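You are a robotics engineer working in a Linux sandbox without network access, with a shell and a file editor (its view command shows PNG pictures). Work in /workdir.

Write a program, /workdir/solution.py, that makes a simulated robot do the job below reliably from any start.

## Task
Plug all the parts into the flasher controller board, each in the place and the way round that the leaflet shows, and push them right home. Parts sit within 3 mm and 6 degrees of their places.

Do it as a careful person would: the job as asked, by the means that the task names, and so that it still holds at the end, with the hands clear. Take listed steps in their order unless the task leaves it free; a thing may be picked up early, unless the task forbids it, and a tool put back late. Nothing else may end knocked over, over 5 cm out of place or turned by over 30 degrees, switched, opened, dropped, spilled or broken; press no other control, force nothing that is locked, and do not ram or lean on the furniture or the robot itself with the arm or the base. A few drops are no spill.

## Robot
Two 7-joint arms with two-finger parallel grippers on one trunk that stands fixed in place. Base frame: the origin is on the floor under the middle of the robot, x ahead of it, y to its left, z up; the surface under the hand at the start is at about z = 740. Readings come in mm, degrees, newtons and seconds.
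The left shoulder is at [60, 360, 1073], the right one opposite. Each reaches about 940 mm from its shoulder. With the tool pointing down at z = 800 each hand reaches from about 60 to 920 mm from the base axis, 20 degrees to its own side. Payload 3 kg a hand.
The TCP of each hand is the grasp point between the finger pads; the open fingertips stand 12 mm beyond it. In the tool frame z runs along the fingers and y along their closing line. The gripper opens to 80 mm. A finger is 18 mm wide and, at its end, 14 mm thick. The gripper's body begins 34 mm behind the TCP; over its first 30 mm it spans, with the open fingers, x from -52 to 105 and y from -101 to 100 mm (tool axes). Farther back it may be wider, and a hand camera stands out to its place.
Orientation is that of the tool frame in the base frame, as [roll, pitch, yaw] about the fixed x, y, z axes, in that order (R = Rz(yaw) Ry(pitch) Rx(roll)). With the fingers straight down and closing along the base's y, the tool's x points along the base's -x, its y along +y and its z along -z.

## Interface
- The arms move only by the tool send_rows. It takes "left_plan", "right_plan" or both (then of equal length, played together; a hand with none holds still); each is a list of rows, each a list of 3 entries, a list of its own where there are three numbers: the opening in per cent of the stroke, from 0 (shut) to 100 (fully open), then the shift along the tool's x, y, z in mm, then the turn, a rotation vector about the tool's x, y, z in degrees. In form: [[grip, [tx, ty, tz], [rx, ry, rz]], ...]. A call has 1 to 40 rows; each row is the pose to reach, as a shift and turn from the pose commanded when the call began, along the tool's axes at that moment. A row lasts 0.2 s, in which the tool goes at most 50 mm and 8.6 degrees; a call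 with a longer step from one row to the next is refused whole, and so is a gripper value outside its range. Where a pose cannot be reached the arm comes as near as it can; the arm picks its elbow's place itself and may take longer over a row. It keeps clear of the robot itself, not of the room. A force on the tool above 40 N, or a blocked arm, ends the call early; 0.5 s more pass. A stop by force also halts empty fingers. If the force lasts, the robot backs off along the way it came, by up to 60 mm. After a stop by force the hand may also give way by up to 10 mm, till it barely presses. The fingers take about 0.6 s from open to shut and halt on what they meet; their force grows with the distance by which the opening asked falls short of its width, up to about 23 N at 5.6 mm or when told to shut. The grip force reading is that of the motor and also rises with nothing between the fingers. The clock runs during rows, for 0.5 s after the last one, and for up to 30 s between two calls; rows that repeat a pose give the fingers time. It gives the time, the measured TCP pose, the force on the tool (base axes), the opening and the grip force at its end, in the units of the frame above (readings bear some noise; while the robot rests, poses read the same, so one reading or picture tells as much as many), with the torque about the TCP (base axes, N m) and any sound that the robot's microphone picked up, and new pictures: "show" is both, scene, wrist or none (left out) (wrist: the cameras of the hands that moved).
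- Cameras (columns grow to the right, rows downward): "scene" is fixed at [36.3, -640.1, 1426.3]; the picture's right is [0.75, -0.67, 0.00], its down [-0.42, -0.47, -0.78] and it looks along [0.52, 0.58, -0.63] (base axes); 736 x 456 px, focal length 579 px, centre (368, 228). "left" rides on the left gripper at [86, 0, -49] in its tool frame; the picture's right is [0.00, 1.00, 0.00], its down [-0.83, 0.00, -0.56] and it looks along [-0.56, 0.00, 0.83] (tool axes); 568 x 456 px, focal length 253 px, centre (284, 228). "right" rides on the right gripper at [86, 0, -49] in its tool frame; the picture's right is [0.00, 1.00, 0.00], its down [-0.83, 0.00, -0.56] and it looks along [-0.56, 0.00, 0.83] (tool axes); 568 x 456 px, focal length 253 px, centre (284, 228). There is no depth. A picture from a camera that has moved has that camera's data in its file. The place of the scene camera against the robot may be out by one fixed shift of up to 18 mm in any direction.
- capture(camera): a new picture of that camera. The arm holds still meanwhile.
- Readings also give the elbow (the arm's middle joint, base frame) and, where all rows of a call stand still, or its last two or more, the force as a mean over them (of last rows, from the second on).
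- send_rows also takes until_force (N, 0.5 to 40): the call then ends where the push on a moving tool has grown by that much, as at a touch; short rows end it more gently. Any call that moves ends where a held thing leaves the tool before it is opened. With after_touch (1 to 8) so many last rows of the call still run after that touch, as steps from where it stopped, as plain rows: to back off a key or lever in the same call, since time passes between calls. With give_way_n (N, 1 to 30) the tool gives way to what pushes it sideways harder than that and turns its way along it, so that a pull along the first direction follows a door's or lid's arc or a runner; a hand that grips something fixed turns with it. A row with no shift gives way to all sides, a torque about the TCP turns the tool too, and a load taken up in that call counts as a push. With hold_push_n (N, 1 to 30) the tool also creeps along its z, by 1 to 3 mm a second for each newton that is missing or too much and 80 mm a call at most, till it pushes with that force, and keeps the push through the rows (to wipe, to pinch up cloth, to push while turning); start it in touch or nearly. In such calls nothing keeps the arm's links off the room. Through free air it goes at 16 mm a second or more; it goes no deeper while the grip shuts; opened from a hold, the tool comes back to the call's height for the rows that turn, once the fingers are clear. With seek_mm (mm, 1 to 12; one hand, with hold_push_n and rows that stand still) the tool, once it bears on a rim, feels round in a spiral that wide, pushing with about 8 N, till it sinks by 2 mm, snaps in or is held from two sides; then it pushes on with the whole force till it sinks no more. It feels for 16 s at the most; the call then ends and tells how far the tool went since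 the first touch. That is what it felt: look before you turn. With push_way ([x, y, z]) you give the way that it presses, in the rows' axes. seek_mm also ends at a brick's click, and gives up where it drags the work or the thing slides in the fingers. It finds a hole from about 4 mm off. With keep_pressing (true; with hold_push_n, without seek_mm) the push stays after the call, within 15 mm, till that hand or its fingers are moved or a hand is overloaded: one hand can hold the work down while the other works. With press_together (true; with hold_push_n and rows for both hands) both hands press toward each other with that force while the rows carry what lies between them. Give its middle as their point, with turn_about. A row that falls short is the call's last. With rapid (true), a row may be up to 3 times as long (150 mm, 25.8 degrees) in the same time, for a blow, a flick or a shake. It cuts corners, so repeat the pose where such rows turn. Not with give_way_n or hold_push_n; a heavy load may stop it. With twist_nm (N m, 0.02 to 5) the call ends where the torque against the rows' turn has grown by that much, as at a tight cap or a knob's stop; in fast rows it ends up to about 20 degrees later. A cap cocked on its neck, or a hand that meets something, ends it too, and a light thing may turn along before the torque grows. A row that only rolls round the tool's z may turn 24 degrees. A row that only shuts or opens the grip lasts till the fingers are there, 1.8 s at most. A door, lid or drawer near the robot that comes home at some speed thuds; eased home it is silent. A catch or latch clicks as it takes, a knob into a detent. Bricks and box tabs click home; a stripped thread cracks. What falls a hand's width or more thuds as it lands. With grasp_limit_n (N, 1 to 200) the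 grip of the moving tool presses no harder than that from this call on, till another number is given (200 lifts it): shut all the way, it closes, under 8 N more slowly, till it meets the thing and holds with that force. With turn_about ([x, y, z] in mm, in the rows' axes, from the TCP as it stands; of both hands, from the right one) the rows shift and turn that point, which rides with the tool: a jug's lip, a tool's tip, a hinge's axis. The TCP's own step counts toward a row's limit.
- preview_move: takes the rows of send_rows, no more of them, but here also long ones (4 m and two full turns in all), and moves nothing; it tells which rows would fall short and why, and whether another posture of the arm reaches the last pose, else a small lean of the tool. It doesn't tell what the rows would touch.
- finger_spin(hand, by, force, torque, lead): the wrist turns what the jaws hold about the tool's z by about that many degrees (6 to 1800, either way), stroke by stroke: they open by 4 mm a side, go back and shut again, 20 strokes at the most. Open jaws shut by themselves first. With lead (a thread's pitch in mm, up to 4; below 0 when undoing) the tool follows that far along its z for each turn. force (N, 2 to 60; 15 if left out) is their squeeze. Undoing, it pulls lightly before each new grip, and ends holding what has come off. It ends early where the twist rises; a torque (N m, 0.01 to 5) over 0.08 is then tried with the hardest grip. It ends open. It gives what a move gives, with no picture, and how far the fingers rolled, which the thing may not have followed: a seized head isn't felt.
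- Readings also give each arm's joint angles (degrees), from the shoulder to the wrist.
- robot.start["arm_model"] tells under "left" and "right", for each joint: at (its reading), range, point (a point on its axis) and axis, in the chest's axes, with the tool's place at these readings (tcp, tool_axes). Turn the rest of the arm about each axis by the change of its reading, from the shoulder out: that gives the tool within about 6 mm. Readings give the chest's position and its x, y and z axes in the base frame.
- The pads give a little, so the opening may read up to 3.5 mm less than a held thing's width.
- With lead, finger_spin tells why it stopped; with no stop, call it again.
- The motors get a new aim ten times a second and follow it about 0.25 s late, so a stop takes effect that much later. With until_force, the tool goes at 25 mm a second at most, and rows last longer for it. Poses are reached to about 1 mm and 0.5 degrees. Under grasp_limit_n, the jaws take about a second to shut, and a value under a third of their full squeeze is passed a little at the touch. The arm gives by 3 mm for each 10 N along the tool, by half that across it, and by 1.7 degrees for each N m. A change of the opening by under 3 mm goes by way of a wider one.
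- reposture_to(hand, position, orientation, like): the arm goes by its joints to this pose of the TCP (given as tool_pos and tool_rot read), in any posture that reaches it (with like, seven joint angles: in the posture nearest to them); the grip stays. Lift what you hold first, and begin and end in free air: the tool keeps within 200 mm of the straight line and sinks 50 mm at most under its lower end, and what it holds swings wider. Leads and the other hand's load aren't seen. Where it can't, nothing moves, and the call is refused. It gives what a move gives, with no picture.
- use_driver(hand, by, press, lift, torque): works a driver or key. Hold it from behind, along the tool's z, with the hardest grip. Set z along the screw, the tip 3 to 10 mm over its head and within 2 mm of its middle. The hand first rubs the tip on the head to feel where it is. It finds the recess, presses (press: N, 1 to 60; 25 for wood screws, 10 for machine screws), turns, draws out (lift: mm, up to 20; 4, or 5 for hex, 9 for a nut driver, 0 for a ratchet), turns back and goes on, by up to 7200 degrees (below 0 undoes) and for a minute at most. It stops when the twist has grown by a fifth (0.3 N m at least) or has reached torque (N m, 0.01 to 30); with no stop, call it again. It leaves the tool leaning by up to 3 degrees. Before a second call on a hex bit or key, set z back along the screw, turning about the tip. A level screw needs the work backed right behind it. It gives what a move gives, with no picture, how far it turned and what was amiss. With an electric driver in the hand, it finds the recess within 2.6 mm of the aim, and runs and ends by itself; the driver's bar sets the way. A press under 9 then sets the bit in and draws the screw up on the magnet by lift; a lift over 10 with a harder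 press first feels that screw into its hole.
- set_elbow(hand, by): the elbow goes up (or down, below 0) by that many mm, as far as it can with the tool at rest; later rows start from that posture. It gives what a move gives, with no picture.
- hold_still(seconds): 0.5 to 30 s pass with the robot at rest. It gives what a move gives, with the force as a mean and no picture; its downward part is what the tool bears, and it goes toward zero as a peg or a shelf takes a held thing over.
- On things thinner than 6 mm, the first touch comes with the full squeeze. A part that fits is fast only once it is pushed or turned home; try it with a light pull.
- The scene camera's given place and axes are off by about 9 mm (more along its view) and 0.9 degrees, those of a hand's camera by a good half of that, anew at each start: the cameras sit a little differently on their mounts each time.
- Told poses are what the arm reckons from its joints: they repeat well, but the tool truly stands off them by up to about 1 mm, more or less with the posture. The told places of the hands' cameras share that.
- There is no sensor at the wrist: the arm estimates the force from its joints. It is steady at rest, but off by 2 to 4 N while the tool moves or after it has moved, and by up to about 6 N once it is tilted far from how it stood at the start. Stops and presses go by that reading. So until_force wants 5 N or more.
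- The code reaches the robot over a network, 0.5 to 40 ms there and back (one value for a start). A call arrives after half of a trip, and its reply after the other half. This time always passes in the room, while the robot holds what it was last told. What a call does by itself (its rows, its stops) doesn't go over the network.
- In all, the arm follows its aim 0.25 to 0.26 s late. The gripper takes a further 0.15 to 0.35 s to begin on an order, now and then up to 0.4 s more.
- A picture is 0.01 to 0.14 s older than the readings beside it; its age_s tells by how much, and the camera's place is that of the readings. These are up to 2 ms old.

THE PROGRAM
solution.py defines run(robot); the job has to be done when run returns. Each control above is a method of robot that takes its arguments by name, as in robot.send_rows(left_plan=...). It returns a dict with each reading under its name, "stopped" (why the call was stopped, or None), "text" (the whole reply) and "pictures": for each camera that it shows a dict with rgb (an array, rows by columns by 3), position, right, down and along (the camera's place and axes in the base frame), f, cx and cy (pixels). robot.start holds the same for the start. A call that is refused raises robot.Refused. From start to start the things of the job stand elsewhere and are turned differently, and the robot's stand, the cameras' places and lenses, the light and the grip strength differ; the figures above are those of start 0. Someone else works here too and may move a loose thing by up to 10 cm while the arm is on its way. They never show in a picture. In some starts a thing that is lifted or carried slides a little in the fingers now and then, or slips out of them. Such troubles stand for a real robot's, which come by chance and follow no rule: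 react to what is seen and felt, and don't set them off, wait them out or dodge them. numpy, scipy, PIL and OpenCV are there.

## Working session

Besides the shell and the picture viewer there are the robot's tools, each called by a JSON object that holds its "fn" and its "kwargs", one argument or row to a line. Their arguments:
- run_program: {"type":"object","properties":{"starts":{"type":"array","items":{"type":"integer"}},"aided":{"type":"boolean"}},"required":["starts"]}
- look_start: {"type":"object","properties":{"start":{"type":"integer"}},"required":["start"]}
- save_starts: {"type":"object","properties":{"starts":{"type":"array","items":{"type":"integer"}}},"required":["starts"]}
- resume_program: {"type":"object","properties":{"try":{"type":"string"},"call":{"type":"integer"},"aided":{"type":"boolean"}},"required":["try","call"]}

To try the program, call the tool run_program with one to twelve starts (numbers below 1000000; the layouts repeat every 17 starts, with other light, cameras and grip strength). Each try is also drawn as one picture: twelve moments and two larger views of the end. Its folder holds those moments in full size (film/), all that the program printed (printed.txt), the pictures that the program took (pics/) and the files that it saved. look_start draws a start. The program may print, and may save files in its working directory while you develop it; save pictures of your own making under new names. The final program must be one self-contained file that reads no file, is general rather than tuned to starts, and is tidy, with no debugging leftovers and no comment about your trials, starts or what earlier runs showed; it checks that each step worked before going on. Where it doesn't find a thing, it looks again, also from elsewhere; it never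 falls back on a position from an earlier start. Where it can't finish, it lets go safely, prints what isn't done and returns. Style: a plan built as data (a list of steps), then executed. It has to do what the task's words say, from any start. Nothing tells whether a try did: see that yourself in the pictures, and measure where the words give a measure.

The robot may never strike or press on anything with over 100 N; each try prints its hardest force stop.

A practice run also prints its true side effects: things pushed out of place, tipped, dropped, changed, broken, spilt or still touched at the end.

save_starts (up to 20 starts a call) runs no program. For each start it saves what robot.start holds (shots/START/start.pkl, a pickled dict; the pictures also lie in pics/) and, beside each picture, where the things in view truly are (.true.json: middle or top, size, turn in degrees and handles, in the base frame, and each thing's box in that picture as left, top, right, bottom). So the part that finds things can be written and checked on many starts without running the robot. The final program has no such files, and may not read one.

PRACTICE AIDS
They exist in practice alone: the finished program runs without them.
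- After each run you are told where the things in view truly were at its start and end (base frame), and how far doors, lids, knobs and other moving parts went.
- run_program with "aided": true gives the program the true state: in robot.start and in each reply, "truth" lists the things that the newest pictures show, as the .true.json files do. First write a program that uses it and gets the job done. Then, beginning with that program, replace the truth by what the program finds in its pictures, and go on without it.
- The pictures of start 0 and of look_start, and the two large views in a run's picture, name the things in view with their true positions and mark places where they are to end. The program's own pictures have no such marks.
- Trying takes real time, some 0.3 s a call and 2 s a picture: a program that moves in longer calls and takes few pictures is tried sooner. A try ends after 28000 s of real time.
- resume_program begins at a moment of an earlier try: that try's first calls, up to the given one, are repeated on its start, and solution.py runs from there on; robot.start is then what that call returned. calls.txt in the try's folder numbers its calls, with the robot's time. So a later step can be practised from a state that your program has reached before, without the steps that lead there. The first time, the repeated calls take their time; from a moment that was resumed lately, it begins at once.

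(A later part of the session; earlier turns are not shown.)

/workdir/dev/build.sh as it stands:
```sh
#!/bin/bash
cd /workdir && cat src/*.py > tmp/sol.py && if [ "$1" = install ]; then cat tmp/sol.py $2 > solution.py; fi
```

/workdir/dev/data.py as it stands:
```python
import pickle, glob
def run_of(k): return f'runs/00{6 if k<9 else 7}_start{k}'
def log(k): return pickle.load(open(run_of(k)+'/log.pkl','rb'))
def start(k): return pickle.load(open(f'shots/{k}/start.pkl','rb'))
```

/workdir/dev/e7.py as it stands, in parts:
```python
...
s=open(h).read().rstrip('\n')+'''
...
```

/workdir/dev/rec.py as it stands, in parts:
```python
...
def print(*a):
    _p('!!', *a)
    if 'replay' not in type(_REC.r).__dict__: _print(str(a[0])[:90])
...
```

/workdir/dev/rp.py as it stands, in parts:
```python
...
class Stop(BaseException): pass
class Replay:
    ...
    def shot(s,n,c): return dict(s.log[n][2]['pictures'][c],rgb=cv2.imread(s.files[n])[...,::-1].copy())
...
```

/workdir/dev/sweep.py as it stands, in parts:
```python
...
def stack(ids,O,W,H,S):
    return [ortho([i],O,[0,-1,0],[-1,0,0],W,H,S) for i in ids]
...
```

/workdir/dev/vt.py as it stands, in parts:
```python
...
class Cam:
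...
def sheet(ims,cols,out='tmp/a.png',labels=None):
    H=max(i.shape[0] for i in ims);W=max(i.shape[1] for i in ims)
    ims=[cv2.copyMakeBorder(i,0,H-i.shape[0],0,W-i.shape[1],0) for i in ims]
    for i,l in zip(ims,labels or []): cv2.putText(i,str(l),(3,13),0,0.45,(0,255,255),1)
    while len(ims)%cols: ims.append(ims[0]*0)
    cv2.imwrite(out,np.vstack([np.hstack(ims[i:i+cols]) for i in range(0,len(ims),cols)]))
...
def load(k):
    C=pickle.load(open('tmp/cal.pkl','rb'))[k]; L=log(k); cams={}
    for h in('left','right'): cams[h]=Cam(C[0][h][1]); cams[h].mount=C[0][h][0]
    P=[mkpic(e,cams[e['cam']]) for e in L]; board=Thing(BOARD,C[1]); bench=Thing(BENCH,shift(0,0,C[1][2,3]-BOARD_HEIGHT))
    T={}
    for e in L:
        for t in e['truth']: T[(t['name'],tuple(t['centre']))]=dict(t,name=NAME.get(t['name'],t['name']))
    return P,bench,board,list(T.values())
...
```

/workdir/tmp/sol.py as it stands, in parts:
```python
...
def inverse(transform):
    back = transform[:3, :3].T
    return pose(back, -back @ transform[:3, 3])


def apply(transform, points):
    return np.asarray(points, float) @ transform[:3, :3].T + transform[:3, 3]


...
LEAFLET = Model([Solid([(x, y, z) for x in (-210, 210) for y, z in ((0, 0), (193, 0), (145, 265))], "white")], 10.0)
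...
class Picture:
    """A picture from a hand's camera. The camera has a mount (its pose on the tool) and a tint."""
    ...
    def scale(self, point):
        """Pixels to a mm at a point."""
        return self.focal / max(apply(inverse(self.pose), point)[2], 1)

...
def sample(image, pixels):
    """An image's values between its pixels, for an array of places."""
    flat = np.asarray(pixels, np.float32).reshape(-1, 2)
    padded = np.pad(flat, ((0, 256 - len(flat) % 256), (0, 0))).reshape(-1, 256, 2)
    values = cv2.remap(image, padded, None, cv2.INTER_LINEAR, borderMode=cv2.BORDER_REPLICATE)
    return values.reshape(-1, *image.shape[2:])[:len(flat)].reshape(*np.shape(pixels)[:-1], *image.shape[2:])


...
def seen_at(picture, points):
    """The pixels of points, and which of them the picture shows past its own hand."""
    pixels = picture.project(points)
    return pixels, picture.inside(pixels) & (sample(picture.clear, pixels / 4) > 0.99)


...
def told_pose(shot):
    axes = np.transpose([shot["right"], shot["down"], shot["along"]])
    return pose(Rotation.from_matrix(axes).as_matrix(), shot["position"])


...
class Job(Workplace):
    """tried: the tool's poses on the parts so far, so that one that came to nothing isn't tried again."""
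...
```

{"fn": "run_program", "kwargs": {
  "starts": [115,116,117,118,104,108,123,120,119,131,127,128],
  "aided": true
}}

```text
start 115: the program ran to its end; ended at 659 s after 328 calls; force stops 0; side effects: none; picture: runs/019_start115/film.png
truly, at the start (base frame, mm): relay middle [604.0, 126.0, 758.0], turned -126.0 degrees; red fuse middle [337.0, 47.0, 742.0], turned -65.0 degrees; green terminal plug middle [497.0, 337.0, 760.0], turned -85.0 degrees; relay middle [599.0, 186.0, 758.0], turned 161.0 degrees; yellow fuse middle [319.0, -6.0, 742.0], turned 110.0 degrees; green terminal plug middle [632.0, 239.0, 751.0], turned 137.0 degrees; relay middle [561.0, -91.0, 758.0], turned -153.0 degrees; blue fuse middle [602.0, 80.0, 742.0], turned -74.0 degrees; green terminal plug middle [608.0, -73.0, 751.0], turned 34.0 degrees; orange terminal plug middle [314.0, -277.0, 751.0], turned -73.0 degrees; timer card middle [451.0, -165.0, 769.0], turned -90.0 degrees; buzzer middle [589.0, 19.0, 752.0], turned 117.0 degrees; black knob middle [307.0, 95.0, 749.0], turned -139.0 degrees; parts holder middle [499.0, 314.0, 748.0], turned -85.0 degrees; leaflet middle [768.0, -16.0, 873.0], turned -99.0 degrees; parts holder middle [409.0, -142.0, 748.0], turned -90.0 degrees
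truly, at the end (base frame, mm): relay middle [485.0, 118.0, 786.0], turned -90.0 degrees; red fuse middle [443.0, 160.0, 779.0], turned 90.0 degrees; green terminal plug middle [527.0, 76.0, 779.0], turned -90.0 degrees; relay middle [485.0, 160.0, 786.0], turned -90.0 degrees; yellow fuse middle [443.0, 118.0, 779.0], turned 90.0 degrees; green terminal plug middle [527.0, 160.0, 780.0], turned -90.0 degrees; relay middle [485.0, 76.0, 786.0], turned -90.0 degrees; blue fuse middle [443.0, 76.0, 779.0], turned 90.0 degrees; green terminal plug middle [527.0, 118.0, 780.0], turned -90.0 degrees; orange terminal plug middle [527.0, -18.0, 780.0], turned -90.0 degrees; timer card middle [485.0, 8.0, 789.0], turned -90.0 degrees; buzzer middle [445.0, 29.0, 780.0], turned 88.0 degrees; black knob middle [445.0, -22.0, 783.0], turned -135.0 degrees; yellow plug middle [401.0, -534.0, 746.0], turned 103.0 degrees; yellow plug middle [445.0, -534.0, 746.0], turned 93.0 degrees; blue plug middle [345.0, -534.0, 746.0], turned 100.0 degrees
All the parts are plugged in.

start 116: the program ran to its end; ended at 691 s after 339 calls; force stops 0; side effects: none; picture: runs/019_start116/film.png
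truly, at the start (base frame, mm): relay middle [456.0, 5.0, 758.0], turned -103.0 degrees; red fuse middle [504.0, -83.0, 742.0], turned -94.0 degrees; green terminal plug middle [484.0, 257.0, 751.0], turned -110.0 degrees; relay middle [504.0, 55.0, 758.0], turned 78.0 degrees; yellow fuse middle [495.0, -186.0, 742.0], turned -89.0 degrees; green terminal plug middle [734.0, 197.0, 747.0], turned 84.0 degrees; relay middle [772.0, -35.0, 758.0], turned -25.0 degrees; blue fuse middle [755.0, 142.0, 742.0], turned 128.0 degrees; green terminal plug middle [726.0, -268.0, 751.0], turned 68.0 degrees; orange terminal plug middle [622.0, -270.0, 760.0], turned 83.0 degrees; timer card middle [664.0, -275.0, 769.0], turned -97.0 degrees; buzzer middle [760.0, -121.0, 752.0], turned -132.0 degrees; black knob middle [626.0, -345.0, 749.0], turned -36.0 degrees; parts holder middle [633.0, 182.0, 748.0], turned -90.0 degrees; leaflet middle [948.0, 47.0, 873.0], turned -85.0 degrees; parts holder middle [625.0, -248.0, 748.0], turned -97.0 degrees
truly, at the end (base frame, mm): relay middle [635.0, -24.0, 786.0], turned -91.0 degrees; red fuse middle [593.0, 60.0, 779.0], turned 90.0 degrees; green terminal plug middle [677.0, 60.0, 779.0], turned -90.0 degrees; relay middle [635.0, 60.0, 786.0], turned -90.0 degrees; yellow fuse middle [593.0, 18.0, 779.0], turned 90.0 degrees; green terminal plug middle [677.0, 18.0, 779.0], turned -90.0 degrees; relay middle [635.0, 18.0, 786.0], turned -90.0 degrees; blue fuse middle [593.0, -24.0, 780.0], turned 90.0 degrees; green terminal plug middle [677.0, -24.0, 780.0], turned -90.0 degrees; orange terminal plug middle [677.0, -118.0, 780.0], turned -90.0 degrees; timer card middle [635.0, -92.0, 789.0], turned -90.0 degrees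; buzzer middle [595.0, -70.0, 780.0], turned -89.0 degrees; black knob middle [595.0, -122.0, 783.0], turned -31.0 degrees; blue plug middle [451.0, -634.0, 746.0], turned 97.0 degrees; blue lead middle [473.0, -512.0, 742.0]; blue plug middle [495.0, -634.0, 746.0], turned 100.0 degrees
green plug into LAMP 1: it isn't where it was
All the parts are plugged in.

start 117: the program ran to its end; ended at 593 s after 304 calls; force stops 0; side effects: none; picture: runs/019_start117/film.png
truly, at the start (base frame, mm): relay middle [481.0, 225.0, 758.0], turned 75.0 degrees; red fuse middle [421.0, 55.0, 742.0], turned 171.0 degrees; green terminal plug middle [591.0, 254.0, 760.0], turned -86.0 degrees; relay middle [729.0, 13.0, 758.0], turned -27.0 degrees; yellow fuse middle [466.0, 12.0, 742.0], turned -151.0 degrees; green terminal plug middle [697.0, 85.0, 751.0], turned -91.0 degrees; relay middle [701.0, 140.0, 758.0], turned -58.0 degrees; blue fuse middle [568.0, 334.0, 742.0], turned -36.0 degrees; green terminal plug middle [730.0, -212.0, 751.0], turned -149.0 degrees; orange terminal plug middle [699.0, -286.0, 751.0], turned 130.0 degrees; timer card middle [639.0, -216.0, 769.0], turned -91.0 degrees; buzzer middle [426.0, -36.0, 752.0], turned -53.0 degrees; black knob middle [444.0, -169.0, 749.0], turned -155.0 degrees; parts holder middle [598.0, -193.0, 748.0], turned -91.0 degrees; parts holder middle [593.0, 231.0, 748.0], turned -86.0 degrees; yellow lead middle [523.0, -463.0, 742.0]
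truly, at the end (base frame, mm): relay middle [585.0, 26.0, 786.0], turned -90.0 degrees; red fuse middle [543.0, 110.0, 779.0], turned 90.0 degrees; green terminal plug middle [627.0, 68.0, 780.0], turned -89.0 degrees; relay middle [585.0, 68.0, 786.0], turned -90.0 degrees; yellow fuse middle [543.0, 68.0, 780.0], turned 90.0 degrees; green terminal plug middle [627.0, 110.0, 779.0], turned -90.0 degrees; relay middle [585.0, 110.0, 786.0], turned -90.0 degrees; blue fuse middle [543.0, 26.0, 779.0], turned 90.0 degrees; green terminal plug middle [627.0, 26.0, 779.0], turned -90.0 degrees; orange terminal plug middle [627.0, -68.0, 779.0], turned -90.0 degrees; timer card middle [585.0, -42.0, 789.0], turned -90.0 degrees; buzzer middle [545.0, -20.0, 780.0], turned -89.0 degrees; black knob middle [545.0, -72.0, 783.0], turned -159.0 degrees; blue plug middle [401.0, -584.0, 746.0], turned 97.0 degrees; blue plug middle [445.0, -584.0, 746.0], turned 100.0 degrees; yellow plug middle [501.0, -584.0, 746.0], turned 103.0 degrees
orange plug into 12 V IN: the right arm was held up: stopped in row 7 (right hand): the he
All the parts are plugged in.

start 118: the program ran to its end; ended at 584 s after 292 calls; force stops 0; side effects: none; picture: runs/019_start118/film.png
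truly, at the start (base frame, mm): relay middle [677.0, 159.0, 758.0], turned 32.0 degrees; red fuse middle [449.0, 64.0, 742.0], turned 29.0 degrees; green terminal plug middle [506.0, 207.0, 751.0], turned 165.0 degrees; relay middle [514.0, 45.0, 758.0], turned -165.0 degrees; yellow fuse middle [529.0, -267.0, 742.0], turned 75.0 degrees; green terminal plug middle [772.0, 202.0, 751.0], turned 68.0 degrees; relay middle [753.0, -124.0, 758.0], turned 130.0 degrees; blue fuse middle [509.0, 137.0, 742.0], turned -25.0 degrees; green terminal plug middle [708.0, -57.0, 757.0], turned 101.0 degrees; orange terminal plug middle [750.0, -13.0, 751.0], turned 26.0 degrees; timer card middle [686.0, -223.0, 769.0], turned -84.0 degrees; buzzer middle [519.0, -175.0, 752.0], turned -29.0 degrees; black knob middle [491.0, -59.0, 749.0], turned -102.0 degrees; parts holder middle [633.0, 232.0, 748.0], turned -90.0 degrees; parts holder middle [642.0, -204.0, 748.0], turned -84.0 degrees; yellow lead middle [573.0, -463.0, 742.0]
truly, at the end (base frame, mm): relay middle [635.0, 110.0, 786.0], turned -90.0 degrees; red fuse middle [593.0, 110.0, 779.0], turned 90.0 degrees; green terminal plug middle [677.0, 25.0, 779.0], turned -90.0 degrees; relay middle [635.0, 69.0, 787.0], turned -90.0 degrees; yellow fuse middle [593.0, 68.0, 779.0], turned 90.0 degrees; green terminal plug middle [677.0, 110.0, 779.0], turned -89.0 degrees; relay middle [635.0, 26.0, 786.0], turned -90.0 degrees; blue fuse middle [593.0, 26.0, 779.0], turned 90.0 degrees; green terminal plug middle [677.0, 68.0, 779.0], turned -90.0 degrees; orange terminal plug middle [677.0, -68.0, 779.0], turned -90.0 degrees; timer card middle [635.0, -42.0, 789.0], turned -90.0 degrees; buzzer middle [595.0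, -20.0, 780.0], turned -89.0 degrees; black knob middle [595.0, -72.0, 783.0], turned -102.0 degrees; blue plug middle [451.0, -584.0, 746.0], turned 97.0 degrees; blue plug middle [495.0, -584.0, 746.0], turned 100.0 degrees; blue lead middle [473.0, -463.0, 742.0]
All the parts are plugged in.

start 104: the program ran to its end; ended at 660 s after 334 calls; force stops 1, the hardest at 40 N; side effects: none; picture: runs/019_start104/film.png
truly, at the start (base frame, mm): relay middle [673.0, 93.0, 758.0], turned -74.0 degrees; red fuse middle [490.0, 374.0, 742.0], turned 179.0 degrees; green terminal plug middle [425.0, 281.0, 751.0], turned -39.0 degrees; relay middle [422.0, 44.0, 758.0], turned -85.0 degrees; yellow fuse middle [352.0, 8.0, 742.0], turned 38.0 degrees; green terminal plug middle [646.0, 217.0, 751.0], turned -79.0 degrees; relay middle [343.0, 137.0, 758.0], turned -111.0 degrees; blue fuse middle [649.0, 404.0, 742.0], turned 63.0 degrees; green terminal plug middle [568.0, -15.0, 751.0], turned -80.0 degrees; orange terminal plug middle [649.0, -193.0, 751.0], turned 3.0 degrees; timer card middle [575.0, -122.0, 769.0], turned -90.0 degrees; buzzer middle [643.0, 146.0, 752.0], turned -156.0 degrees; black knob middle [647.0, -28.0, 749.0], turned -58.0 degrees; parts holder middle [532.0, 316.0, 748.0], turned -87.0 degrees; parts holder middle [534.0, -99.0, 748.0], turned -90.0 degrees; leaflet middle [836.0, 83.0, 873.0], turned -78.0 degrees
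truly, at the end (base frame, mm): relay middle [535.0, 210.0, 786.0], turned -91.0 degrees; red fuse middle [493.0, 210.0, 779.0], turned 90.0 degrees; green terminal plug middle [577.0, 126.0, 779.0], turned -90.0 degrees; relay middle [535.0, 168.0, 786.0], turned -90.0 degrees; yellow fuse middle [493.0, 168.0, 779.0], turned 90.0 degrees; green terminal plug middle [577.0, 210.0, 780.0], turned -90.0 degrees; relay middle [535.0, 126.0, 786.0], turned -90.0 degrees; blue fuse middle [493.0, 126.0, 779.0], turned 90.0 degrees; green terminal plug middle [577.0, 168.0, 780.0], turned -90.0 degrees; orange terminal plug middle [577.0, 32.0, 780.0], turned -89.0 degrees; timer card middle [535.0, 58.0, 789.0], turned -90.0 degrees; buzzer middle [495.0, 80.0, 780.0], turned -90.0 degrees; black knob middle [495.0, 28.0, 783.0], turned -58.0 degrees; blue plug middle [395.0, -484.0, 746.0], turned 100.0 degrees; blue plug middle [351.0, -484.0, 746.0], turned 97.0 degrees; yellow plug middle [451.0, -484.0, 746.0], turned 103.0 degrees
All the parts are plugged in.

start 108: the program ran to its end; ended at 902 s after 457 calls; force stops 1, the hardest at 40 N; side effects: none; picture: runs/019_start108/film.png
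truly, at the start (base frame, mm): relay middle [383.0, 105.0, 758.0], turned -31.0 degrees; red fuse middle [637.0, 237.0, 742.0], turned -79.0 degrees; green terminal plug middle [375.0, 303.0, 751.0], turned -158.0 degrees; relay middle [669.0, 184.0, 758.0], turned 143.0 degrees; yellow fuse middle [535.0, -193.0, 742.0], turned 16.0 degrees; green terminal plug middle [551.0, 262.0, 751.0], turned 139.0 degrees; relay middle [667.0, 75.0, 758.0], turned -17.0 degrees; blue fuse middle [405.0, 57.0, 742.0], turned 85.0 degrees; green terminal plug middle [430.0, -24.0, 751.0], turned 95.0 degrees; orange terminal plug middle [664.0, -204.0, 751.0], turned -124.0 degrees; timer card middle [575.0, -115.0, 769.0], turned -90.0 degrees; buzzer middle [664.0, 22.0, 752.0], turned -10.0 degrees; black knob middle [340.0, 60.0, 749.0], turned 4.0 degrees; parts holder middle [533.0, 332.0, 748.0], turned -90.0 degrees; parts holder middle [533.0, -92.0, 748.0], turned -90.0 degrees; yellow lead middle [473.0, -363.0, 742.0]
truly, at the end (base frame, mm): relay middle [535.0, 126.0, 786.0], turned -90.0 degrees; red fuse middle [493.0, 210.0, 779.0], turned -90.0 degrees; green terminal plug middle [577.0, 126.0, 779.0], turned -90.0 degrees; relay middle [535.0, 211.0, 787.0], turned -90.0 degrees; yellow fuse middle [493.0, 168.0, 779.0], turned 90.0 degrees; green terminal plug middle [577.0, 210.0, 779.0], turned -90.0 degrees; relay middle [535.0, 168.0, 786.0], turned -90.0 degrees; blue fuse middle [493.0, 125.0, 779.0], turned -90.0 degrees; green terminal plug middle [577.0, 168.0, 779.0], turned -90.0 degrees; orange terminal plug middle [577.0, 32.0, 780.0], turned -90.0 degrees; timer card middle [535.0, 58.0, 789.0], turned -90.0 degrees; buzzer middle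 [495.0, 80.0, 780.0], turned -87.0 degrees; black knob middle [495.0, 28.0, 783.0], turned 24.0 degrees; blue plug middle [395.0, -484.0, 746.0], turned 100.0 degrees; blue plug middle [351.0, -484.0, 746.0], turned 97.0 degrees; yellow plug middle [451.0, -484.0, 746.0], turned 103.0 degrees
blue fuse into FUSE 3: it slipped out of the fingers
blue fuse into FUSE 3: it isn't where it was
red fuse into FUSE 1: the right arm was held up: stopped in row 3 (right hand): the held t
All the parts are plugged in.

start 123: the program ran to its end; ended at 625 s after 321 calls; force stops 0; side effects: none; picture: runs/019_start123/film.png
truly, at the start (base frame, mm): relay middle [736.0, 175.0, 758.0], turned 56.0 degrees; red fuse middle [420.0, 192.0, 742.0], turned 5.0 degrees; green terminal plug middle [593.0, 362.0, 760.0], turned -89.0 degrees; relay middle [723.0, 357.0, 758.0], turned -176.0 degrees; yellow fuse middle [432.0, -52.0, 742.0], turned 60.0 degrees; green terminal plug middle [637.0, 317.0, 760.0], turned 1.0 degrees; relay middle [480.0, 137.0, 748.0], turned 91.0 degrees; blue fuse middle [454.0, 346.0, 742.0], turned 94.0 degrees; green terminal plug middle [717.0, -84.0, 751.0], turned -131.0 degrees; orange terminal plug middle [456.0, -118.0, 751.0], turned -170.0 degrees; timer card middle [656.0, -132.0, 769.0], turned -87.0 degrees; buzzer middle [715.0, 3.0, 752.0], turned 162.0 degrees; black knob middle [405.0, 77.0, 749.0], turned 93.0 degrees; parts holder middle [614.0, -111.0, 748.0], turned -87.0 degrees; parts holder middle [593.0, 339.0, 748.0], turned -89.0 degrees; yellow lead middle [523.0, -363.0, 742.0]
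truly, at the end (base frame, mm): relay middle [585.0, 210.0, 786.0], turned -90.0 degrees; red fuse middle [543.0, 210.0, 779.0], turned 90.0 degrees; green terminal plug middle [627.0, 168.0, 779.0], turned -90.0 degrees; relay middle [585.0, 126.0, 786.0], turned -90.0 degrees; yellow fuse middle [543.0, 168.0, 779.0], turned 90.0 degrees; green terminal plug middle [627.0, 210.0, 779.0], turned -90.0 degrees; relay middle [585.0, 168.0, 786.0], turned -90.0 degrees; blue fuse middle [543.0, 126.0, 779.0], turned 90.0 degrees; green terminal plug middle [627.0, 126.0, 779.0], turned -90.0 degrees; orange terminal plug middle [627.0, 32.0, 780.0], turned -90.0 degrees; timer card middle [585.0, 58.0, 789.0], turned -90.0 degrees; buzzer middle [545.0, 79.0, 780.0], turned 90.0 degrees; black knob middle [545.0, 28.0, 783.0], turned 99.0 degrees; blue plug middle [401.0, -484.0, 746.0], turned 97.0 degrees; blue plug middle [445.0, -484.0, 746.0], turned 100.0 degrees; yellow plug middle [501.0, -484.0, 746.0], turned 103.0 degrees
knob into RATE: it isn't where it was
All the parts are plugged in.

start 120: the program ran to its end; ended at 690 s after 365 calls; force stops 0; side effects: none; picture: runs/019_start120/film.png
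truly, at the start (base frame, mm): relay middle [536.0, 144.0, 758.0], turned 13.0 degrees; red fuse middle [815.0, 203.0, 742.0], turned -3.0 degrees; green terminal plug middle [518.0, 274.0, 751.0], turned -13.0 degrees; relay middle [782.0, -22.0, 758.0], turned -133.0 degrees; yellow fuse middle [686.0, -141.0, 742.0], turned -167.0 degrees; green terminal plug middle [769.0, 185.0, 751.0], turned -62.0 degrees; relay middle [564.0, -295.0, 758.0], turned -110.0 degrees; blue fuse middle [838.0, 84.0, 742.0], turned -100.0 degrees; green terminal plug middle [832.0, -60.0, 751.0], turned 100.0 degrees; orange terminal plug middle [667.0, -230.0, 760.0], turned 95.0 degrees; timer card middle [709.0, -226.0, 769.0], turned -85.0 degrees; buzzer middle [489.0, 8.0, 752.0], turned 72.0 degrees; black knob middle [786.0, -193.0, 749.0], turned -72.0 degrees; parts holder middle [683.0, 232.0, 748.0], turned -90.0 degrees; blue lead middle [523.0, -462.0, 742.0]; yellow lead middle [623.0, -463.0, 742.0]
truly, at the end (base frame, mm): relay middle [685.0, 110.0, 786.0], turned -90.0 degrees; red fuse middle [643.0, 110.0, 779.0], turned 90.0 degrees; green terminal plug middle [727.0, 26.0, 779.0], turned -90.0 degrees; relay middle [685.0, 68.0, 786.0], turned -90.0 degrees; yellow fuse middle [643.0, 68.0, 779.0], turned 90.0 degrees; green terminal plug middle [727.0, 110.0, 779.0], turned -90.0 degrees; relay middle [685.0, 26.0, 786.0], turned -90.0 degrees; blue fuse middle [643.0, 26.0, 779.0], turned 90.0 degrees; green terminal plug middle [727.0, 68.0, 779.0], turned -90.0 degrees; orange terminal plug middle [727.0, -68.0, 780.0], turned -90.0 degrees; timer card middle [685.0, -42.0, 789.0], turned -90.0 degrees; buzzer middle [645.0, -20.0, 780.0], turned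 93.0 degrees; black knob middle [645.0, -72.0, 783.0], turned -69.0 degrees; blue plug middle [501.0, -584.0, 746.0], turned 97.0 degrees; blue plug middle [545.0, -584.0, 746.0], turned 100.0 degrees; blue lead middle [523.0, -462.0, 742.0]
green plug into LAMP 2: it isn't where it was
All the parts are plugged in.

start 119: the program ran to its end; ended at 632 s after 328 calls; force stops 1, the hardest at 40 N; side effects: none; picture: runs/019_start119/film.png
truly, at the start (base frame, mm): relay middle [655.0, 32.0, 758.0], turned -9.0 degrees; red fuse middle [629.0, 158.0, 742.0], turned -106.0 degrees; green terminal plug middle [438.0, 79.0, 751.0], turned 8.0 degrees; relay middle [650.0, 120.0, 758.0], turned -25.0 degrees; yellow fuse middle [409.0, -195.0, 742.0], turned 132.0 degrees; green terminal plug middle [660.0, -4.0, 751.0], turned -106.0 degrees; relay middle [341.0, -45.0, 758.0], turned 172.0 degrees; blue fuse middle [410.0, -74.0, 742.0], turned -133.0 degrees; green terminal plug middle [637.0, -299.0, 751.0], turned 164.0 degrees; orange terminal plug middle [417.0, -383.0, 751.0], turned 106.0 degrees; timer card middle [573.0, -306.0, 769.0], turned -87.0 degrees; buzzer middle [415.0, -147.0, 752.0], turned -47.0 degrees; black knob middle [410.0, 41.0, 749.0], turned -94.0 degrees; parts holder middle [531.0, -285.0, 748.0], turned -87.0 degrees; parts holder middle [533.0, 132.0, 748.0], turned -90.0 degrees; yellow lead middle [473.0, -563.0, 742.0]
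truly, at the end (base frame, mm): relay middle [535.0, 10.0, 786.0], turned -90.0 degrees; red fuse middle [493.0, 10.0, 779.0], turned 90.0 degrees; green terminal plug middle [577.0, -32.0, 779.0], turned -90.0 degrees; relay middle [535.0, -32.0, 786.0], turned -90.0 degrees; yellow fuse middle [493.0, -32.0, 779.0], turned 90.0 degrees; green terminal plug middle [577.0, 10.0, 780.0], turned -90.0 degrees; relay middle [535.0, -74.0, 786.0], turned -90.0 degrees; blue fuse middle [493.0, -74.0, 779.0], turned 90.0 degrees; green terminal plug middle [577.0, -74.0, 780.0], turned -89.0 degrees; orange terminal plug middle [577.0, -168.0, 780.0], turned -90.0 degrees; timer card middle [535.0, -142.0, 789.0], turned -90.0 degrees; buzzer middle [495.0, -120.0, 780.0], turned -89.0 degrees; black knob middle [495.0, -172.0, 783.0], turned -90.0 degrees; blue lead middle [373.0, -562.0, 742.0]; yellow lead middle [473.0, -563.0, 742.0]; blue plug middle [395.0, -684.0, 746.0], turned 100.0 degrees
green plug into LAMP 2: the fingers shut to 0.0 mm
green plug into LAMP 2: it isn't where it was
All the parts are plugged in.

start 131: the program ran to its end; ended at 590 s after 304 calls; force stops 1, the hardest at 40 N; side effects: none; picture: runs/019_start131/film.png
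truly, at the start (base frame, mm): relay middle [459.0, 47.0, 758.0], turned 19.0 degrees; red fuse middle [472.0, 316.0, 742.0], turned 102.0 degrees; green terminal plug middle [620.0, 360.0, 751.0], turned 2.0 degrees; relay middle [707.0, 145.0, 758.0], turned -46.0 degrees; yellow fuse middle [433.0, -117.0, 742.0], turned 144.0 degrees; green terminal plug middle [715.0, 257.0, 751.0], turned -137.0 degrees; relay middle [705.0, -204.0, 758.0], turned -180.0 degrees; blue fuse middle [719.0, 33.0, 742.0], turned -76.0 degrees; green terminal plug middle [563.0, -69.0, 751.0], turned -162.0 degrees; orange terminal plug middle [583.0, -165.0, 760.0], turned 90.0 degrees; timer card middle [625.0, -165.0, 769.0], turned -90.0 degrees; buzzer middle [692.0, -116.0, 752.0], turned -84.0 degrees; black knob middle [582.0, -236.0, 749.0], turned 128.0 degrees; blue lead middle [423.0, -413.0, 742.0]; yellow lead middle [523.0, -413.0, 742.0]; parts holder middle [583.0, -142.0, 748.0], turned -90.0 degrees
truly, at the end (base frame, mm): relay middle [585.0, 118.0, 786.0], turned -90.0 degrees; red fuse middle [543.0, 160.0, 779.0], turned 90.0 degrees; green terminal plug middle [627.0, 76.0, 779.0], turned -90.0 degrees; relay middle [585.0, 160.0, 786.0], turned -90.0 degrees; yellow fuse middle [543.0, 118.0, 779.0], turned 90.0 degrees; green terminal plug middle [627.0, 160.0, 779.0], turned -90.0 degrees; relay middle [585.0, 76.0, 786.0], turned -90.0 degrees; blue fuse middle [543.0, 75.0, 779.0], turned 90.0 degrees; green terminal plug middle [627.0, 118.0, 780.0], turned -90.0 degrees; orange terminal plug middle [627.0, -18.0, 780.0], turned -90.0 degrees; timer card middle [585.0, 8.0, 789.0], turned -90.0 degrees; buzzer middle [545.0, 30.0, 780.0],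 turned -91.0 degrees; black knob middle [545.0, -22.0, 783.0], turned -142.0 degrees; blue plug middle [401.0, -534.0, 746.0], turned 97.0 degrees; blue plug middle [445.0, -534.0, 746.0], turned 100.0 degrees; yellow plug middle [501.0, -534.0, 746.0], turned 103.0 degrees
All the parts are plugged in.

start 127: the program ran to its end; ended at 614 s after 312 calls; force stops 0; side effects: none; picture: runs/019_start127/film.png
truly, at the start (base frame, mm): relay middle [650.0, 250.0, 758.0], turned 135.0 degrees; red fuse middle [420.0, 247.0, 742.0], turned -31.0 degrees; green terminal plug middle [332.0, 335.0, 751.0], turned -109.0 degrees; relay middle [529.0, 395.0, 758.0], turned -42.0 degrees; yellow fuse middle [399.0, -108.0, 742.0], turned 130.0 degrees; green terminal plug middle [534.0, 259.0, 751.0], turned 179.0 degrees; relay middle [368.0, 201.0, 758.0], turned 8.0 degrees; blue fuse middle [655.0, 192.0, 742.0], turned -154.0 degrees; green terminal plug middle [674.0, -61.0, 751.0], turned -101.0 degrees; orange terminal plug middle [571.0, -160.0, 760.0], turned 98.0 degrees; timer card middle [612.0, -154.0, 769.0], turned -82.0 degrees; buzzer middle [421.0, 165.0, 752.0], turned 118.0 degrees; black knob middle [337.0, -16.0, 749.0], turned 175.0 degrees; parts holder middle [568.0, -137.0, 748.0], turned -82.0 degrees; parts holder middle [533.0, 332.0, 748.0], turned -90.0 degrees; yellow lead middle [473.0, -363.0, 742.0]
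truly, at the end (base frame, mm): red fuse middle [493.0, 210.0, 779.0], turned 90.0 degrees; yellow fuse middle [493.0, 168.0, 779.0], turned 90.0 degrees; blue plug middle [395.0, -484.0, 746.0], turned 100.0 degrees; blue plug middle [351.0, -484.0, 746.0], turned 97.0 degrees; yellow plug middle [451.0, -484.0, 746.0], turned 103.0 degrees; yellow plug middle [495.0, -484.0, 746.0], turned 93.0 degrees; blue lead middle [373.0, -362.0, 742.0]; yellow lead middle [473.0, -363.0, 742.0]; parts holder middle [533.0, 332.0, 748.0], turned -90.0 degrees
All the parts are plugged in.

start 128: the program ran to its end; ended at 682 s after 344 calls; force stops 0; side effects: none; picture: runs/019_start128/film.png
truly, at the start (base frame, mm): relay middle [485.0, 197.0, 758.0], turned -66.0 degrees; red fuse middle [439.0, 166.0, 742.0], turned 13.0 degrees; green terminal plug middle [570.0, 375.0, 751.0], turned 85.0 degrees; relay middle [524.0, 111.0, 758.0], turned 176.0 degrees; yellow fuse middle [499.0, -79.0, 742.0], turned -53.0 degrees; green terminal plug middle [717.0, 228.0, 748.0], turned -84.0 degrees; relay middle [452.0, -13.0, 758.0], turned -66.0 degrees; blue fuse middle [437.0, 226.0, 742.0], turned -36.0 degrees; green terminal plug middle [755.0, -132.0, 751.0], turned 86.0 degrees; orange terminal plug middle [709.0, -234.0, 751.0], turned -127.0 degrees; timer card middle [675.0, -165.0, 769.0], turned -90.0 degrees; buzzer middle [814.0, -19.0, 752.0], turned 104.0 degrees; black knob middle [753.0, 154.0, 749.0], turned -125.0 degrees; parts holder middle [683.0, 319.0, 748.0], turned -91.0 degrees; parts holder middle [633.0, -142.0, 748.0], turned -90.0 degrees; blue lead middle [473.0, -412.0, 742.0]
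truly, at the end (base frame, mm): relay middle [635.0, 118.0, 786.0], turned -90.0 degrees; red fuse middle [593.0, 160.0, 779.0], turned 90.0 degrees; green terminal plug middle [677.0, 76.0, 779.0], turned -90.0 degrees; relay middle [635.0, 160.0, 786.0], turned -90.0 degrees; yellow fuse middle [593.0, 118.0, 779.0], turned 90.0 degrees; green terminal plug middle [677.0, 160.0, 779.0], turned -90.0 degrees; relay middle [635.0, 76.0, 786.0], turned -90.0 degrees; blue fuse middle [593.0, 76.0, 779.0], turned 90.0 degrees; green terminal plug middle [677.0, 118.0, 779.0], turned -90.0 degrees; orange terminal plug middle [677.0, -18.0, 780.0], turned -90.0 degrees; timer card middle [635.0, 8.0, 790.0], turned -90.0 degrees; buzzer middle [595.0, 30.0, 780.0], turned 88.0 degrees; black knob middle [595.0, -22.0, 783.0], turned -126.0 degrees; blue plug middle [451.0, -534.0, 746.0], turned 97.0 degrees; blue plug middle [495.0, -534.0, 746.0], turned 100.0 degrees; yellow plug middle [551.0, -534.0, 746.0], turned 103.0 degrees
blue fuse into FUSE 3: the left arm was held up: stopped in row 13 (left hand): the held t
yellow fuse into FUSE 2: the left arm was held up: stopped in row 19 (left hand): the held
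All the parts are plugged in.
```

View /workdir/runs/019_start127/film.png

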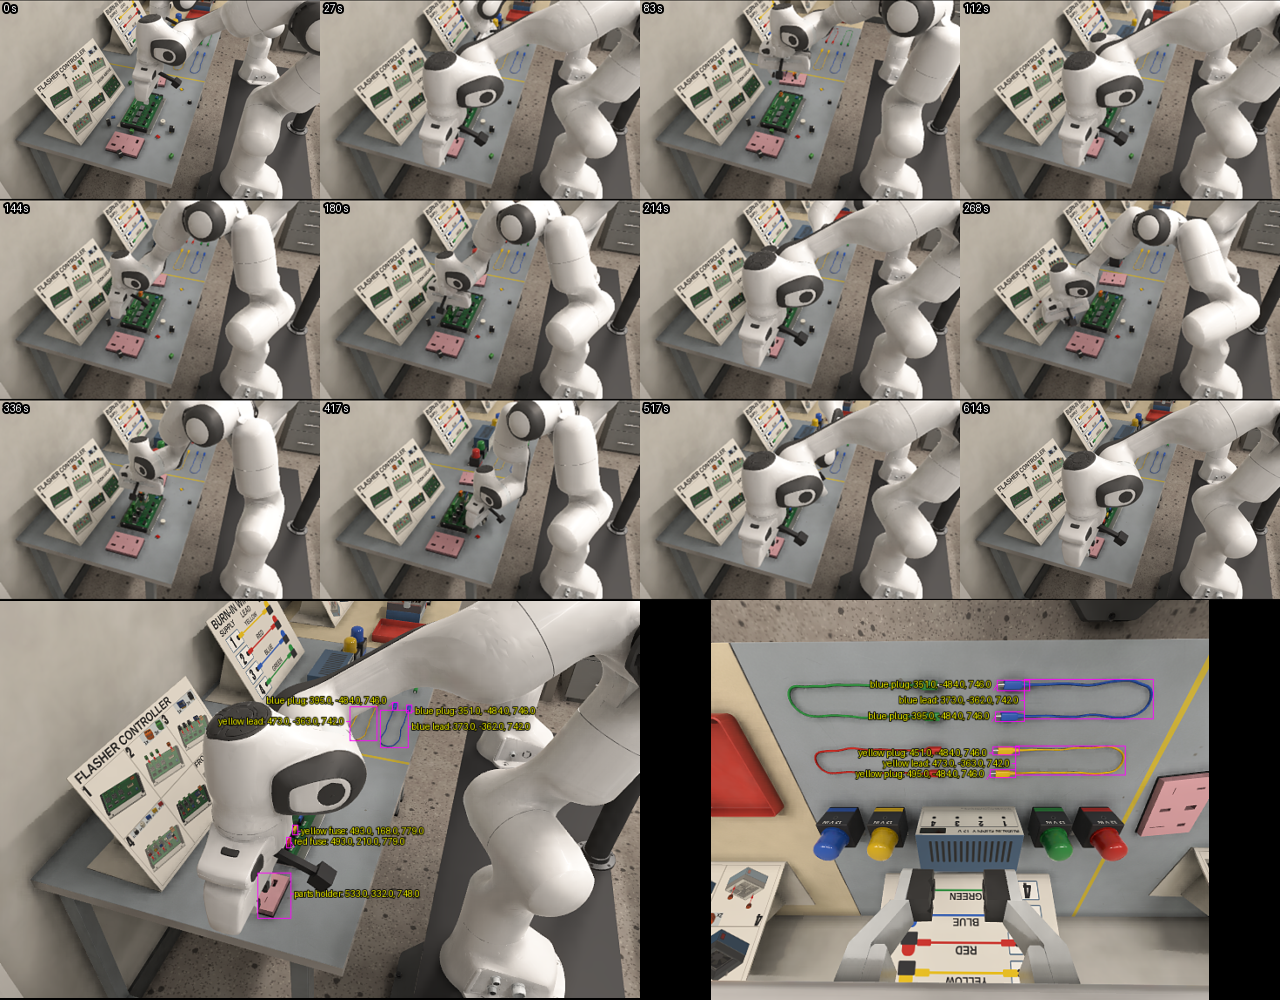

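```bash
cd /workdir; cp -r src tmp/src_v8; grep -h "push" runs/019_*/log.txt | grep -c seek; grep -h "push" runs/019_*/log.txt | wc -l; grep "push False\|pop\|seat False" runs/019_*/log.txt; for r in 104 108 119 131; do python3 - <<EOF
import pickle
log,_=pickle.load(open('runs/019_start$r/rec.pkl','rb'))
for n,(nm,kw,r) in enumerate(log):
    if not isinstance(r,str) and r.get('stopped') and ('passed its limit' in r['stopped']) : print($r,n,{k:v for k,v in kw.items() if 'plan' not in k and 'way' not in k},r['stopped'][:50])
EOF
done; python3 - <<'EOF'
import pickle,glob,numpy as np
for d in sorted(glob.glob('/workdir/runs/019_*')):
    log,_=pickle.load(open(d+'/rec.pkl','rb')); r=[e[2] for e in log if e[0]!='capture' and not isinstance(e[2],str)][-1]
    print(d[-3:],np.round(r['left_joint angles']),np.round(r['right_joint angles']),np.round(r['right_elbow']))
EOF
```

```text
41
156
104 289 {'hold_push_n': 23.0, 'seek_mm': 3} stopped in row 2 (right hand): the force on the to
108 321 {'until_force': 23.0} stopped in row 15 (left hand): the force on the to
119 268 {'until_force': 5.0} stopped in row 16 (right hand): the force on the t
131 225 {} stopped in row 1 (left hand): the force on the too
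104 [-30. -25.  -1. 148.  -0.  58. -30.] [-30. -26.  -1. 148.  -0.  57. -30.] [   5. -330. 1394.]
108 [-30. -26.  -0. 148.  -0.  57. -30.] [-29. -26.  -1. 148.  -0.  57. -30.] [   5. -331. 1394.]
115 [-30. -26.  -1. 148.  -0.  58. -30.] [-30. -26.  -1. 148.  -0.  57. -30.] [   5. -331. 1394.]
116 [-30. -26.  -1. 148.  -0.  58. -30.] [-30. -26.  -1. 148.  -0.  58. -30.] [   6. -331. 1394.]
117 [-30. -26.  -1. 148.  -0.  58. -30.] [-30. -26.  -1. 148.  -0.  58. -30.] [   5. -331. 1394.]
118 [-30. -26.  -1. 148.  -0.  58. -30.] [-29. -26.  -1. 148.  -0.  58. -30.] [   6. -331. 1394.]
119 [-30. -25.  -0. 148.  -0.  58. -30.] [-29. -26.  -2. 148.  -0.  58. -30.] [   5. -332. 1394.]
120 [-30. -25.  -1. 148.  -0.  58. -30.] [-29. -25.  -1. 148.  -0.  58. -30.] [   6. -331. 1394.]
123 [-30. -26.  -1. 148.  -0.  57. -30.] [-30. -26.  -1. 148.  -1.  58. -30.] [   6. -331. 1394.]
127 [-30. -25.  -1. 148.  -0.  58. -30.] [-30. -26.  -0. 148.  -0.  58. -30.] [   6. -329. 1394.]
128 [-30. -26.  -1. 148.  -0.  57. -30.] [-29. -26.  -1. 148.  -0.  57. -30.] [   5. -331. 1394.]
131 [-30. -26.  -1. 148.  -0.  57. -30.] [-30. -26.  -1. 148.  -0.  57. -30.] [   5. -330. 1394.]
```

```bash
cd /workdir; python3 dev/calls.py 019_start131 222 227 70 | cut -c1-190; python3 dev/calls.py 019_start119 266 270 70| cut -c1-190; python3 dev/calls.py 019_start104 287 291 70| cut -c1-190;  python3 dev/calls.py 019_start108 317 324 70| cut -c1-190; python3 - <<'EOF'
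import pickle,glob,numpy as np
for d in sorted(glob.glob('/workdir/runs/019_*')):
    log,_=pickle.load(open(d+'/rec.pkl','rb')); r=log[0][2]
    print(d[-3:],np.round(r['left_tool_pos']),np.round(r['right_tool_pos']),np.round(r['left_tool_rot']),np.round(r['pictures']['scene']['position']))
EOF
```

```text
222 capture left [('blue fuse', [439.0, 62.0, 793.0], -90.0, 87)]
223 l 437.0 2 g0  [433.0, 61.7, 788.5] [180.  -1. 180.] F [0.0, -0.5, 1.0] w 18.0  
224 l 440.6 15 g0 {'until': 5.0} [434.4, 61.4, 753.3] [-180.   -1. -180.] F [-1.2, 0.5, 1.9] w 18.0  
225 l 441.4 2 g30  [434.2, 61.2, 752.4] [ 180.   -1. -180.] F [0.2, 0.0, -1.2] w 24.0  stopped in row 1 (left hand): the force on the tool passed its limit a
226 l 442.8 2 g30  [434.1, 61.0, 752.4] [ 180.   -1. -180.] F [-0.1, 0.7, -0.9] w 24.0  
227 l 444.1 4 g30  [434.1, 61.5, 802.0] [ 180.   -1. -180.] F [-0.3, -0.8, -0.4] w 24.0  
266 capture right [('yellow fuse', [374.0, -83.0, 793.0], -180.0, 88)]
267 r 521.9 2 g0  [373.1, -79.9, 791.2] [-180.  -17.  -90.] F [2.1, 0.8, -0.8] w 17.9  
268 r 525.5 16 g0 {'until': 5.0} [373.3, -80.3, 755.3] [-180.  -17.  -90.] F [0.4, 1.6, -0.2] w 17.9  stopped in row 16 (right hand): the force on the tool passed its limit
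269 r 526.2 1 g0  [373.5, -80.3, 755.2] [-180.  -17.  -90.] F [0.7, 1.5, -0.3] w 17.9  
270 r 527.5 2 g30  [373.5, -80.3, 755.3] [-180.  -17.  -90.] F [0.6, 1.5, -0.2] w 24.0  
287 r 559.4 2 g0  [481.8, 167.6, 825.3] [180. -59.   0.] F [0.7, -0.1, 4.0] w 18.0  
288 r 562.9 18 g0 {'until': 8.0} [482.0, 167.4, 796.1] [180. -59.   0.] F [-1.0, -0.3, 5.0] w 18.0  stopped in row 15 (right hand): the force on the tool changed by as mu
289 r 567.2 2 g0 {'hold_': 23.0, 'seek_': 3} [480.1, 168.2, 786.9] [-179.  -61.   -1.] F [0.1, 1.0, 6.2] w 18.0 snap stopped in row 2 (right hand): the force on the tool passed its limit 
290 r 568.6 2 g30  [480.1, 168.2, 786.9] [-179.  -61.   -1.] F [0.4, 0.9, 4.2] w 24.0  
291 r 569.9 4 g30  [480.7, 168.2, 836.5] [-179.  -61.   -1.] F [0.6, -0.1, 2.7] w 24.0  
317 l 625.0 25 g0  [480.6, 125.5, 837.8] [180. -58.   0.] F [1.0, 0.6, -1.7] w 18.3  
318 capture left [('blue fuse', [495.0, 125.0, 829.0], -90.0, 1)]
319 l 626.2 2 g0  [480.9, 126.3, 822.5] [-180.  -58.   -0.] F [1.9, -0.4, -0.7] w 18.3  
320 l 629.9 18 g0 {'until': 8.0} [480.2, 125.9, 791.7] [-180.  -59.   -0.] F [0.0, 2.5, -0.5] w 18.3  stopped in row 16 (left hand): the force on the tool changed by as muc
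321 l 633.5 15 g0 {'until': 23.0} [478.9, 126.0, 783.1] [179. -59.   1.] F [-0.1, 2.3, 1.6] w 18.2 snap stopped in row 15 (left hand): the force on the tool passed its limit 
322 l 634.9 2 g30  [479.1, 125.7, 783.3] [180. -59.   1.] F [-1.2, 1.8, -0.4] w 24.4  
323 l 636.2 4 g30  [479.2, 125.6, 832.8] [179. -59.   1.] F [1.5, -0.1, -3.5] w 24.2  
324 capture left []
104 [ 615.  291. 1006.] [ 599. -153. 1051.] [-180.    0. -180.] [ 129.  -28. 1710.]
108 [ 490.  326. 1037.] [ 499. -209. 1045.] [-180.   -0. -180.] [ 113.  166. 1679.]
115 [ 510.  287. 1076.] [ 615. -262. 1026.] [180.   0. 180.] [ 135. -587. 1437.]
116 [ 636.  131. 1027.] [ 470. -331. 1094.] [-180.    0. -180.] [ 426. -715. 1403.]
117 [ 574.  172. 1037.] [ 535. -252. 1020.] [ 180.    0. -180.] [ 427.  648. 1462.]
118 [ 552.  269. 1074.] [ 620. -250. 1086.] [180.   0. 180.] [ 160.  567. 1365.]
119 [ 518.  214. 1076.] [ 530. -279. 1047.] [ 180.    0. -180.] [ 217.   37. 1716.]
120 [ 617.  156. 1073.] [ 513. -344. 1078.] [180.   0. 180.] [ 480. -162. 1736.]
123 [ 520.  343. 1071.] [ 516. -140. 1048.] [-180.    0.  180.] [  37.  570. 1419.]
127 [ 433.  280. 1016.] [ 530. -121. 1024.] [180.   0. 180.] [ 175.  998. 1644.]
128 [ 597.  324. 1041.] [ 495. -151. 1054.] [-180.    0.  180.] [ 227.  153. 2065.]
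131 [ 564.  222. 1101.] [ 460. -282. 1010.] [ 180.    0. -180.] [ 380. -137. 1699.]
```

```bash
cd /workdir; ls; ls shots | tr '\n' ' '; ls shots/1 shots/1/pics 2>/dev/null; cat dev/drop.py; python3 -c "
import json;d=json.load(open('/workdir/shots/1/pics/000_scene.true.json'));print(json.dumps(d)[:1500])"
```

```text
dev
pics
runs
shots
solution.py
src
start0
tmp
0 1 10 11 12 13 14 15 16 2 3 4 5 6 7 8 9 shots/1:
pics
start.pkl

shots/1/pics:
000_left.json
000_left.png
000_left.true.json
000_right.json
000_right.png
000_right.true.json
000_scene.json
000_scene.png
000_scene.true.json

# ---- DEV ONLY: lets parts go on the way, to try the recovery ----
_DROP = dict(armed=False, done=set(), rng=None)
_oc2 = Job.carry_to
def _carry2(s, arm, goal):
    if _DROP['rng'] is None: _DROP['rng'] = np.random.default_rng(int(abs(s.scene.board.pose[:2, 3].sum()) * 1000))
    key = len(s.scene.placed); kind = arm.load.part.kind
    if key not in _DROP['done']:
        _DROP['done'].add(key); _DROP['armed'] = _DROP['rng'].random() < (0.9 if kind is CARD else 0.5)
    try: return _oc2(s, arm, goal)
    finally: _DROP['armed'] = False
Job.carry_to = _carry2
_om = Arm.move
def _move2(arm, path):
    if not (_DROP['armed'] and arm.load and len(path) > 2): return _om(arm, path)
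    _DROP['armed'] = False; k = int(_DROP['rng'].integers(1, len(path)))
    _om(arm, path[:k]); arm.grip(arm.width + 8); arm.grip(0); _p('  DROP', arm.load.part.kind.name, arm.tool[:3, 3].round())
    raise Trouble('dropped for practice')
Arm.move = _move2
{"time_s": 0.0, "things": [{"name": "relay", "centre": [536.0, 144.0, 758.0], "size": [23.0, 16.0, 37.0], "yaw": 13.0, "tilt": 0, "foot_top_z": [740.0, 777.0]}, {"name": "red fuse", "centre": [815.0, 203.0, 742.0], "size": [19.0, 5.0, 19.0], "yaw": -3.0, "tilt": 88, "foot_top_z": [739.0, 745.0], "box": [155, 297, 171, 313]}, {"name": "green terminal plug", "centre": [518.0, 274.0, 751.0], "size": [16.0, 14.0, 23.0], "yaw": -13.0, "tilt": 0, "foot_top_z": [740.0, 763.0]}, {"name": "relay", "centre": [782.0, -22.0, 758.0], "size": [23.0, 16.0, 37.0], "yaw": -133.0, "tilt": 0, "foot_top_z": [740.0, 777.0], "box": [262, 199, 279, 215]}, {"name": "yellow fuse", "centre": [686.0, -141.0, 742.0], "size": [19.0, 5.0, 19.0], "yaw": -167.0, "tilt": 88, "foot_top_z": [739.0, 745.0], "box": [357, 185, 371, 199]}, {"name": "green terminal plug", "centre": [769.0, 185.0, 751.0], "size": [16.0, 14.0, 23.0], "yaw": -62.0, "tilt": 0, "foot_top_z": [740.0, 763.0], "box": [182, 308, 196, 321]}, {"name": "relay", "centre": [564.0, -295.0, 758.0], "size": [23.0, 16.0, 37.0], "yaw": -110.0, "tilt": 0, "foot_top_z": [740.0, 777.0], "box": [474, 152, 493, 171]}, {"name": "blue fuse", "centre": [838.0, 84.0, 742.0], "size": [19.0, 5.0, 19.0], "yaw": -100.0, "tilt": 88, "foot_top_z": [739.0, 745.0], "box": [196, 232, 211, 248]}, {"name": "green terminal plug", "centre": [832.0, -60.0, 751.0], "size": [16.0, 14.0, 23.0], "yaw": 100.0, "tilt": 0, "foot_top_z": [740.0, 763.0], "box": [257, 165, 270, 180]
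```

```bash
cd /workdir; cat > dev/w6.py <<'EOF'
# the leaflet, rectified, in several runs
from q import *
ims=[]
for run in sys.argv[1:]:
    R=Replay(run); J={}
    def stop(s,o=sol.Job.first_look):
        J['p']=o(s); J['s']=s.scene; raise Stop()
    old=sol.Job.first_look; sol.Job.first_look=stop
    try: sol.run(R)
    except Stop: pass
    sol.Job.first_look=old
    L=next(t for t in J['s'].fittings if t.model is LEAFLET)
    u,v=np.meshgrid(np.arange(-210,210,0.65),np.arange(300,0,-0.65))
    pts=apply(L.pose,np.stack([u,v*145/302,v*265/302],-1))
    best=None
    for n in [n for n,e in enumerate(R.log[:32]) if e[0]=='capture']:
        h=R.log[n][1]['camera']; shot=R.shot(n,h); cam=Cam(); p=Picture(shot,cam,told_pose(shot)@inverse(cam.told),80)
        px,seen=seen_at(p,pts); sc=seen.mean()**3*p.scale(pts[230,320])
        if best is None or sc>best[0]: best=(sc,sample(p.raw,px)[...,::-1])
    ims.append(np.ascontiguousarray(best[1]))
sheet(ims,2,'tmp/a.png',sys.argv[1:])
EOF
sed -n 12,13p dev/vt.py; timeout 500 python3 dev/w6.py 019_start115 019_start116 019_start104 019_start127 019_start128 019_start131
```

```text
class Cam:
    def __init__(s,tint=(1,1,1)): s.mount=NOM.copy(); s.told=NOM.copy(); s.pad_point=None; s.tint=np.array(tint,np.float32)
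```

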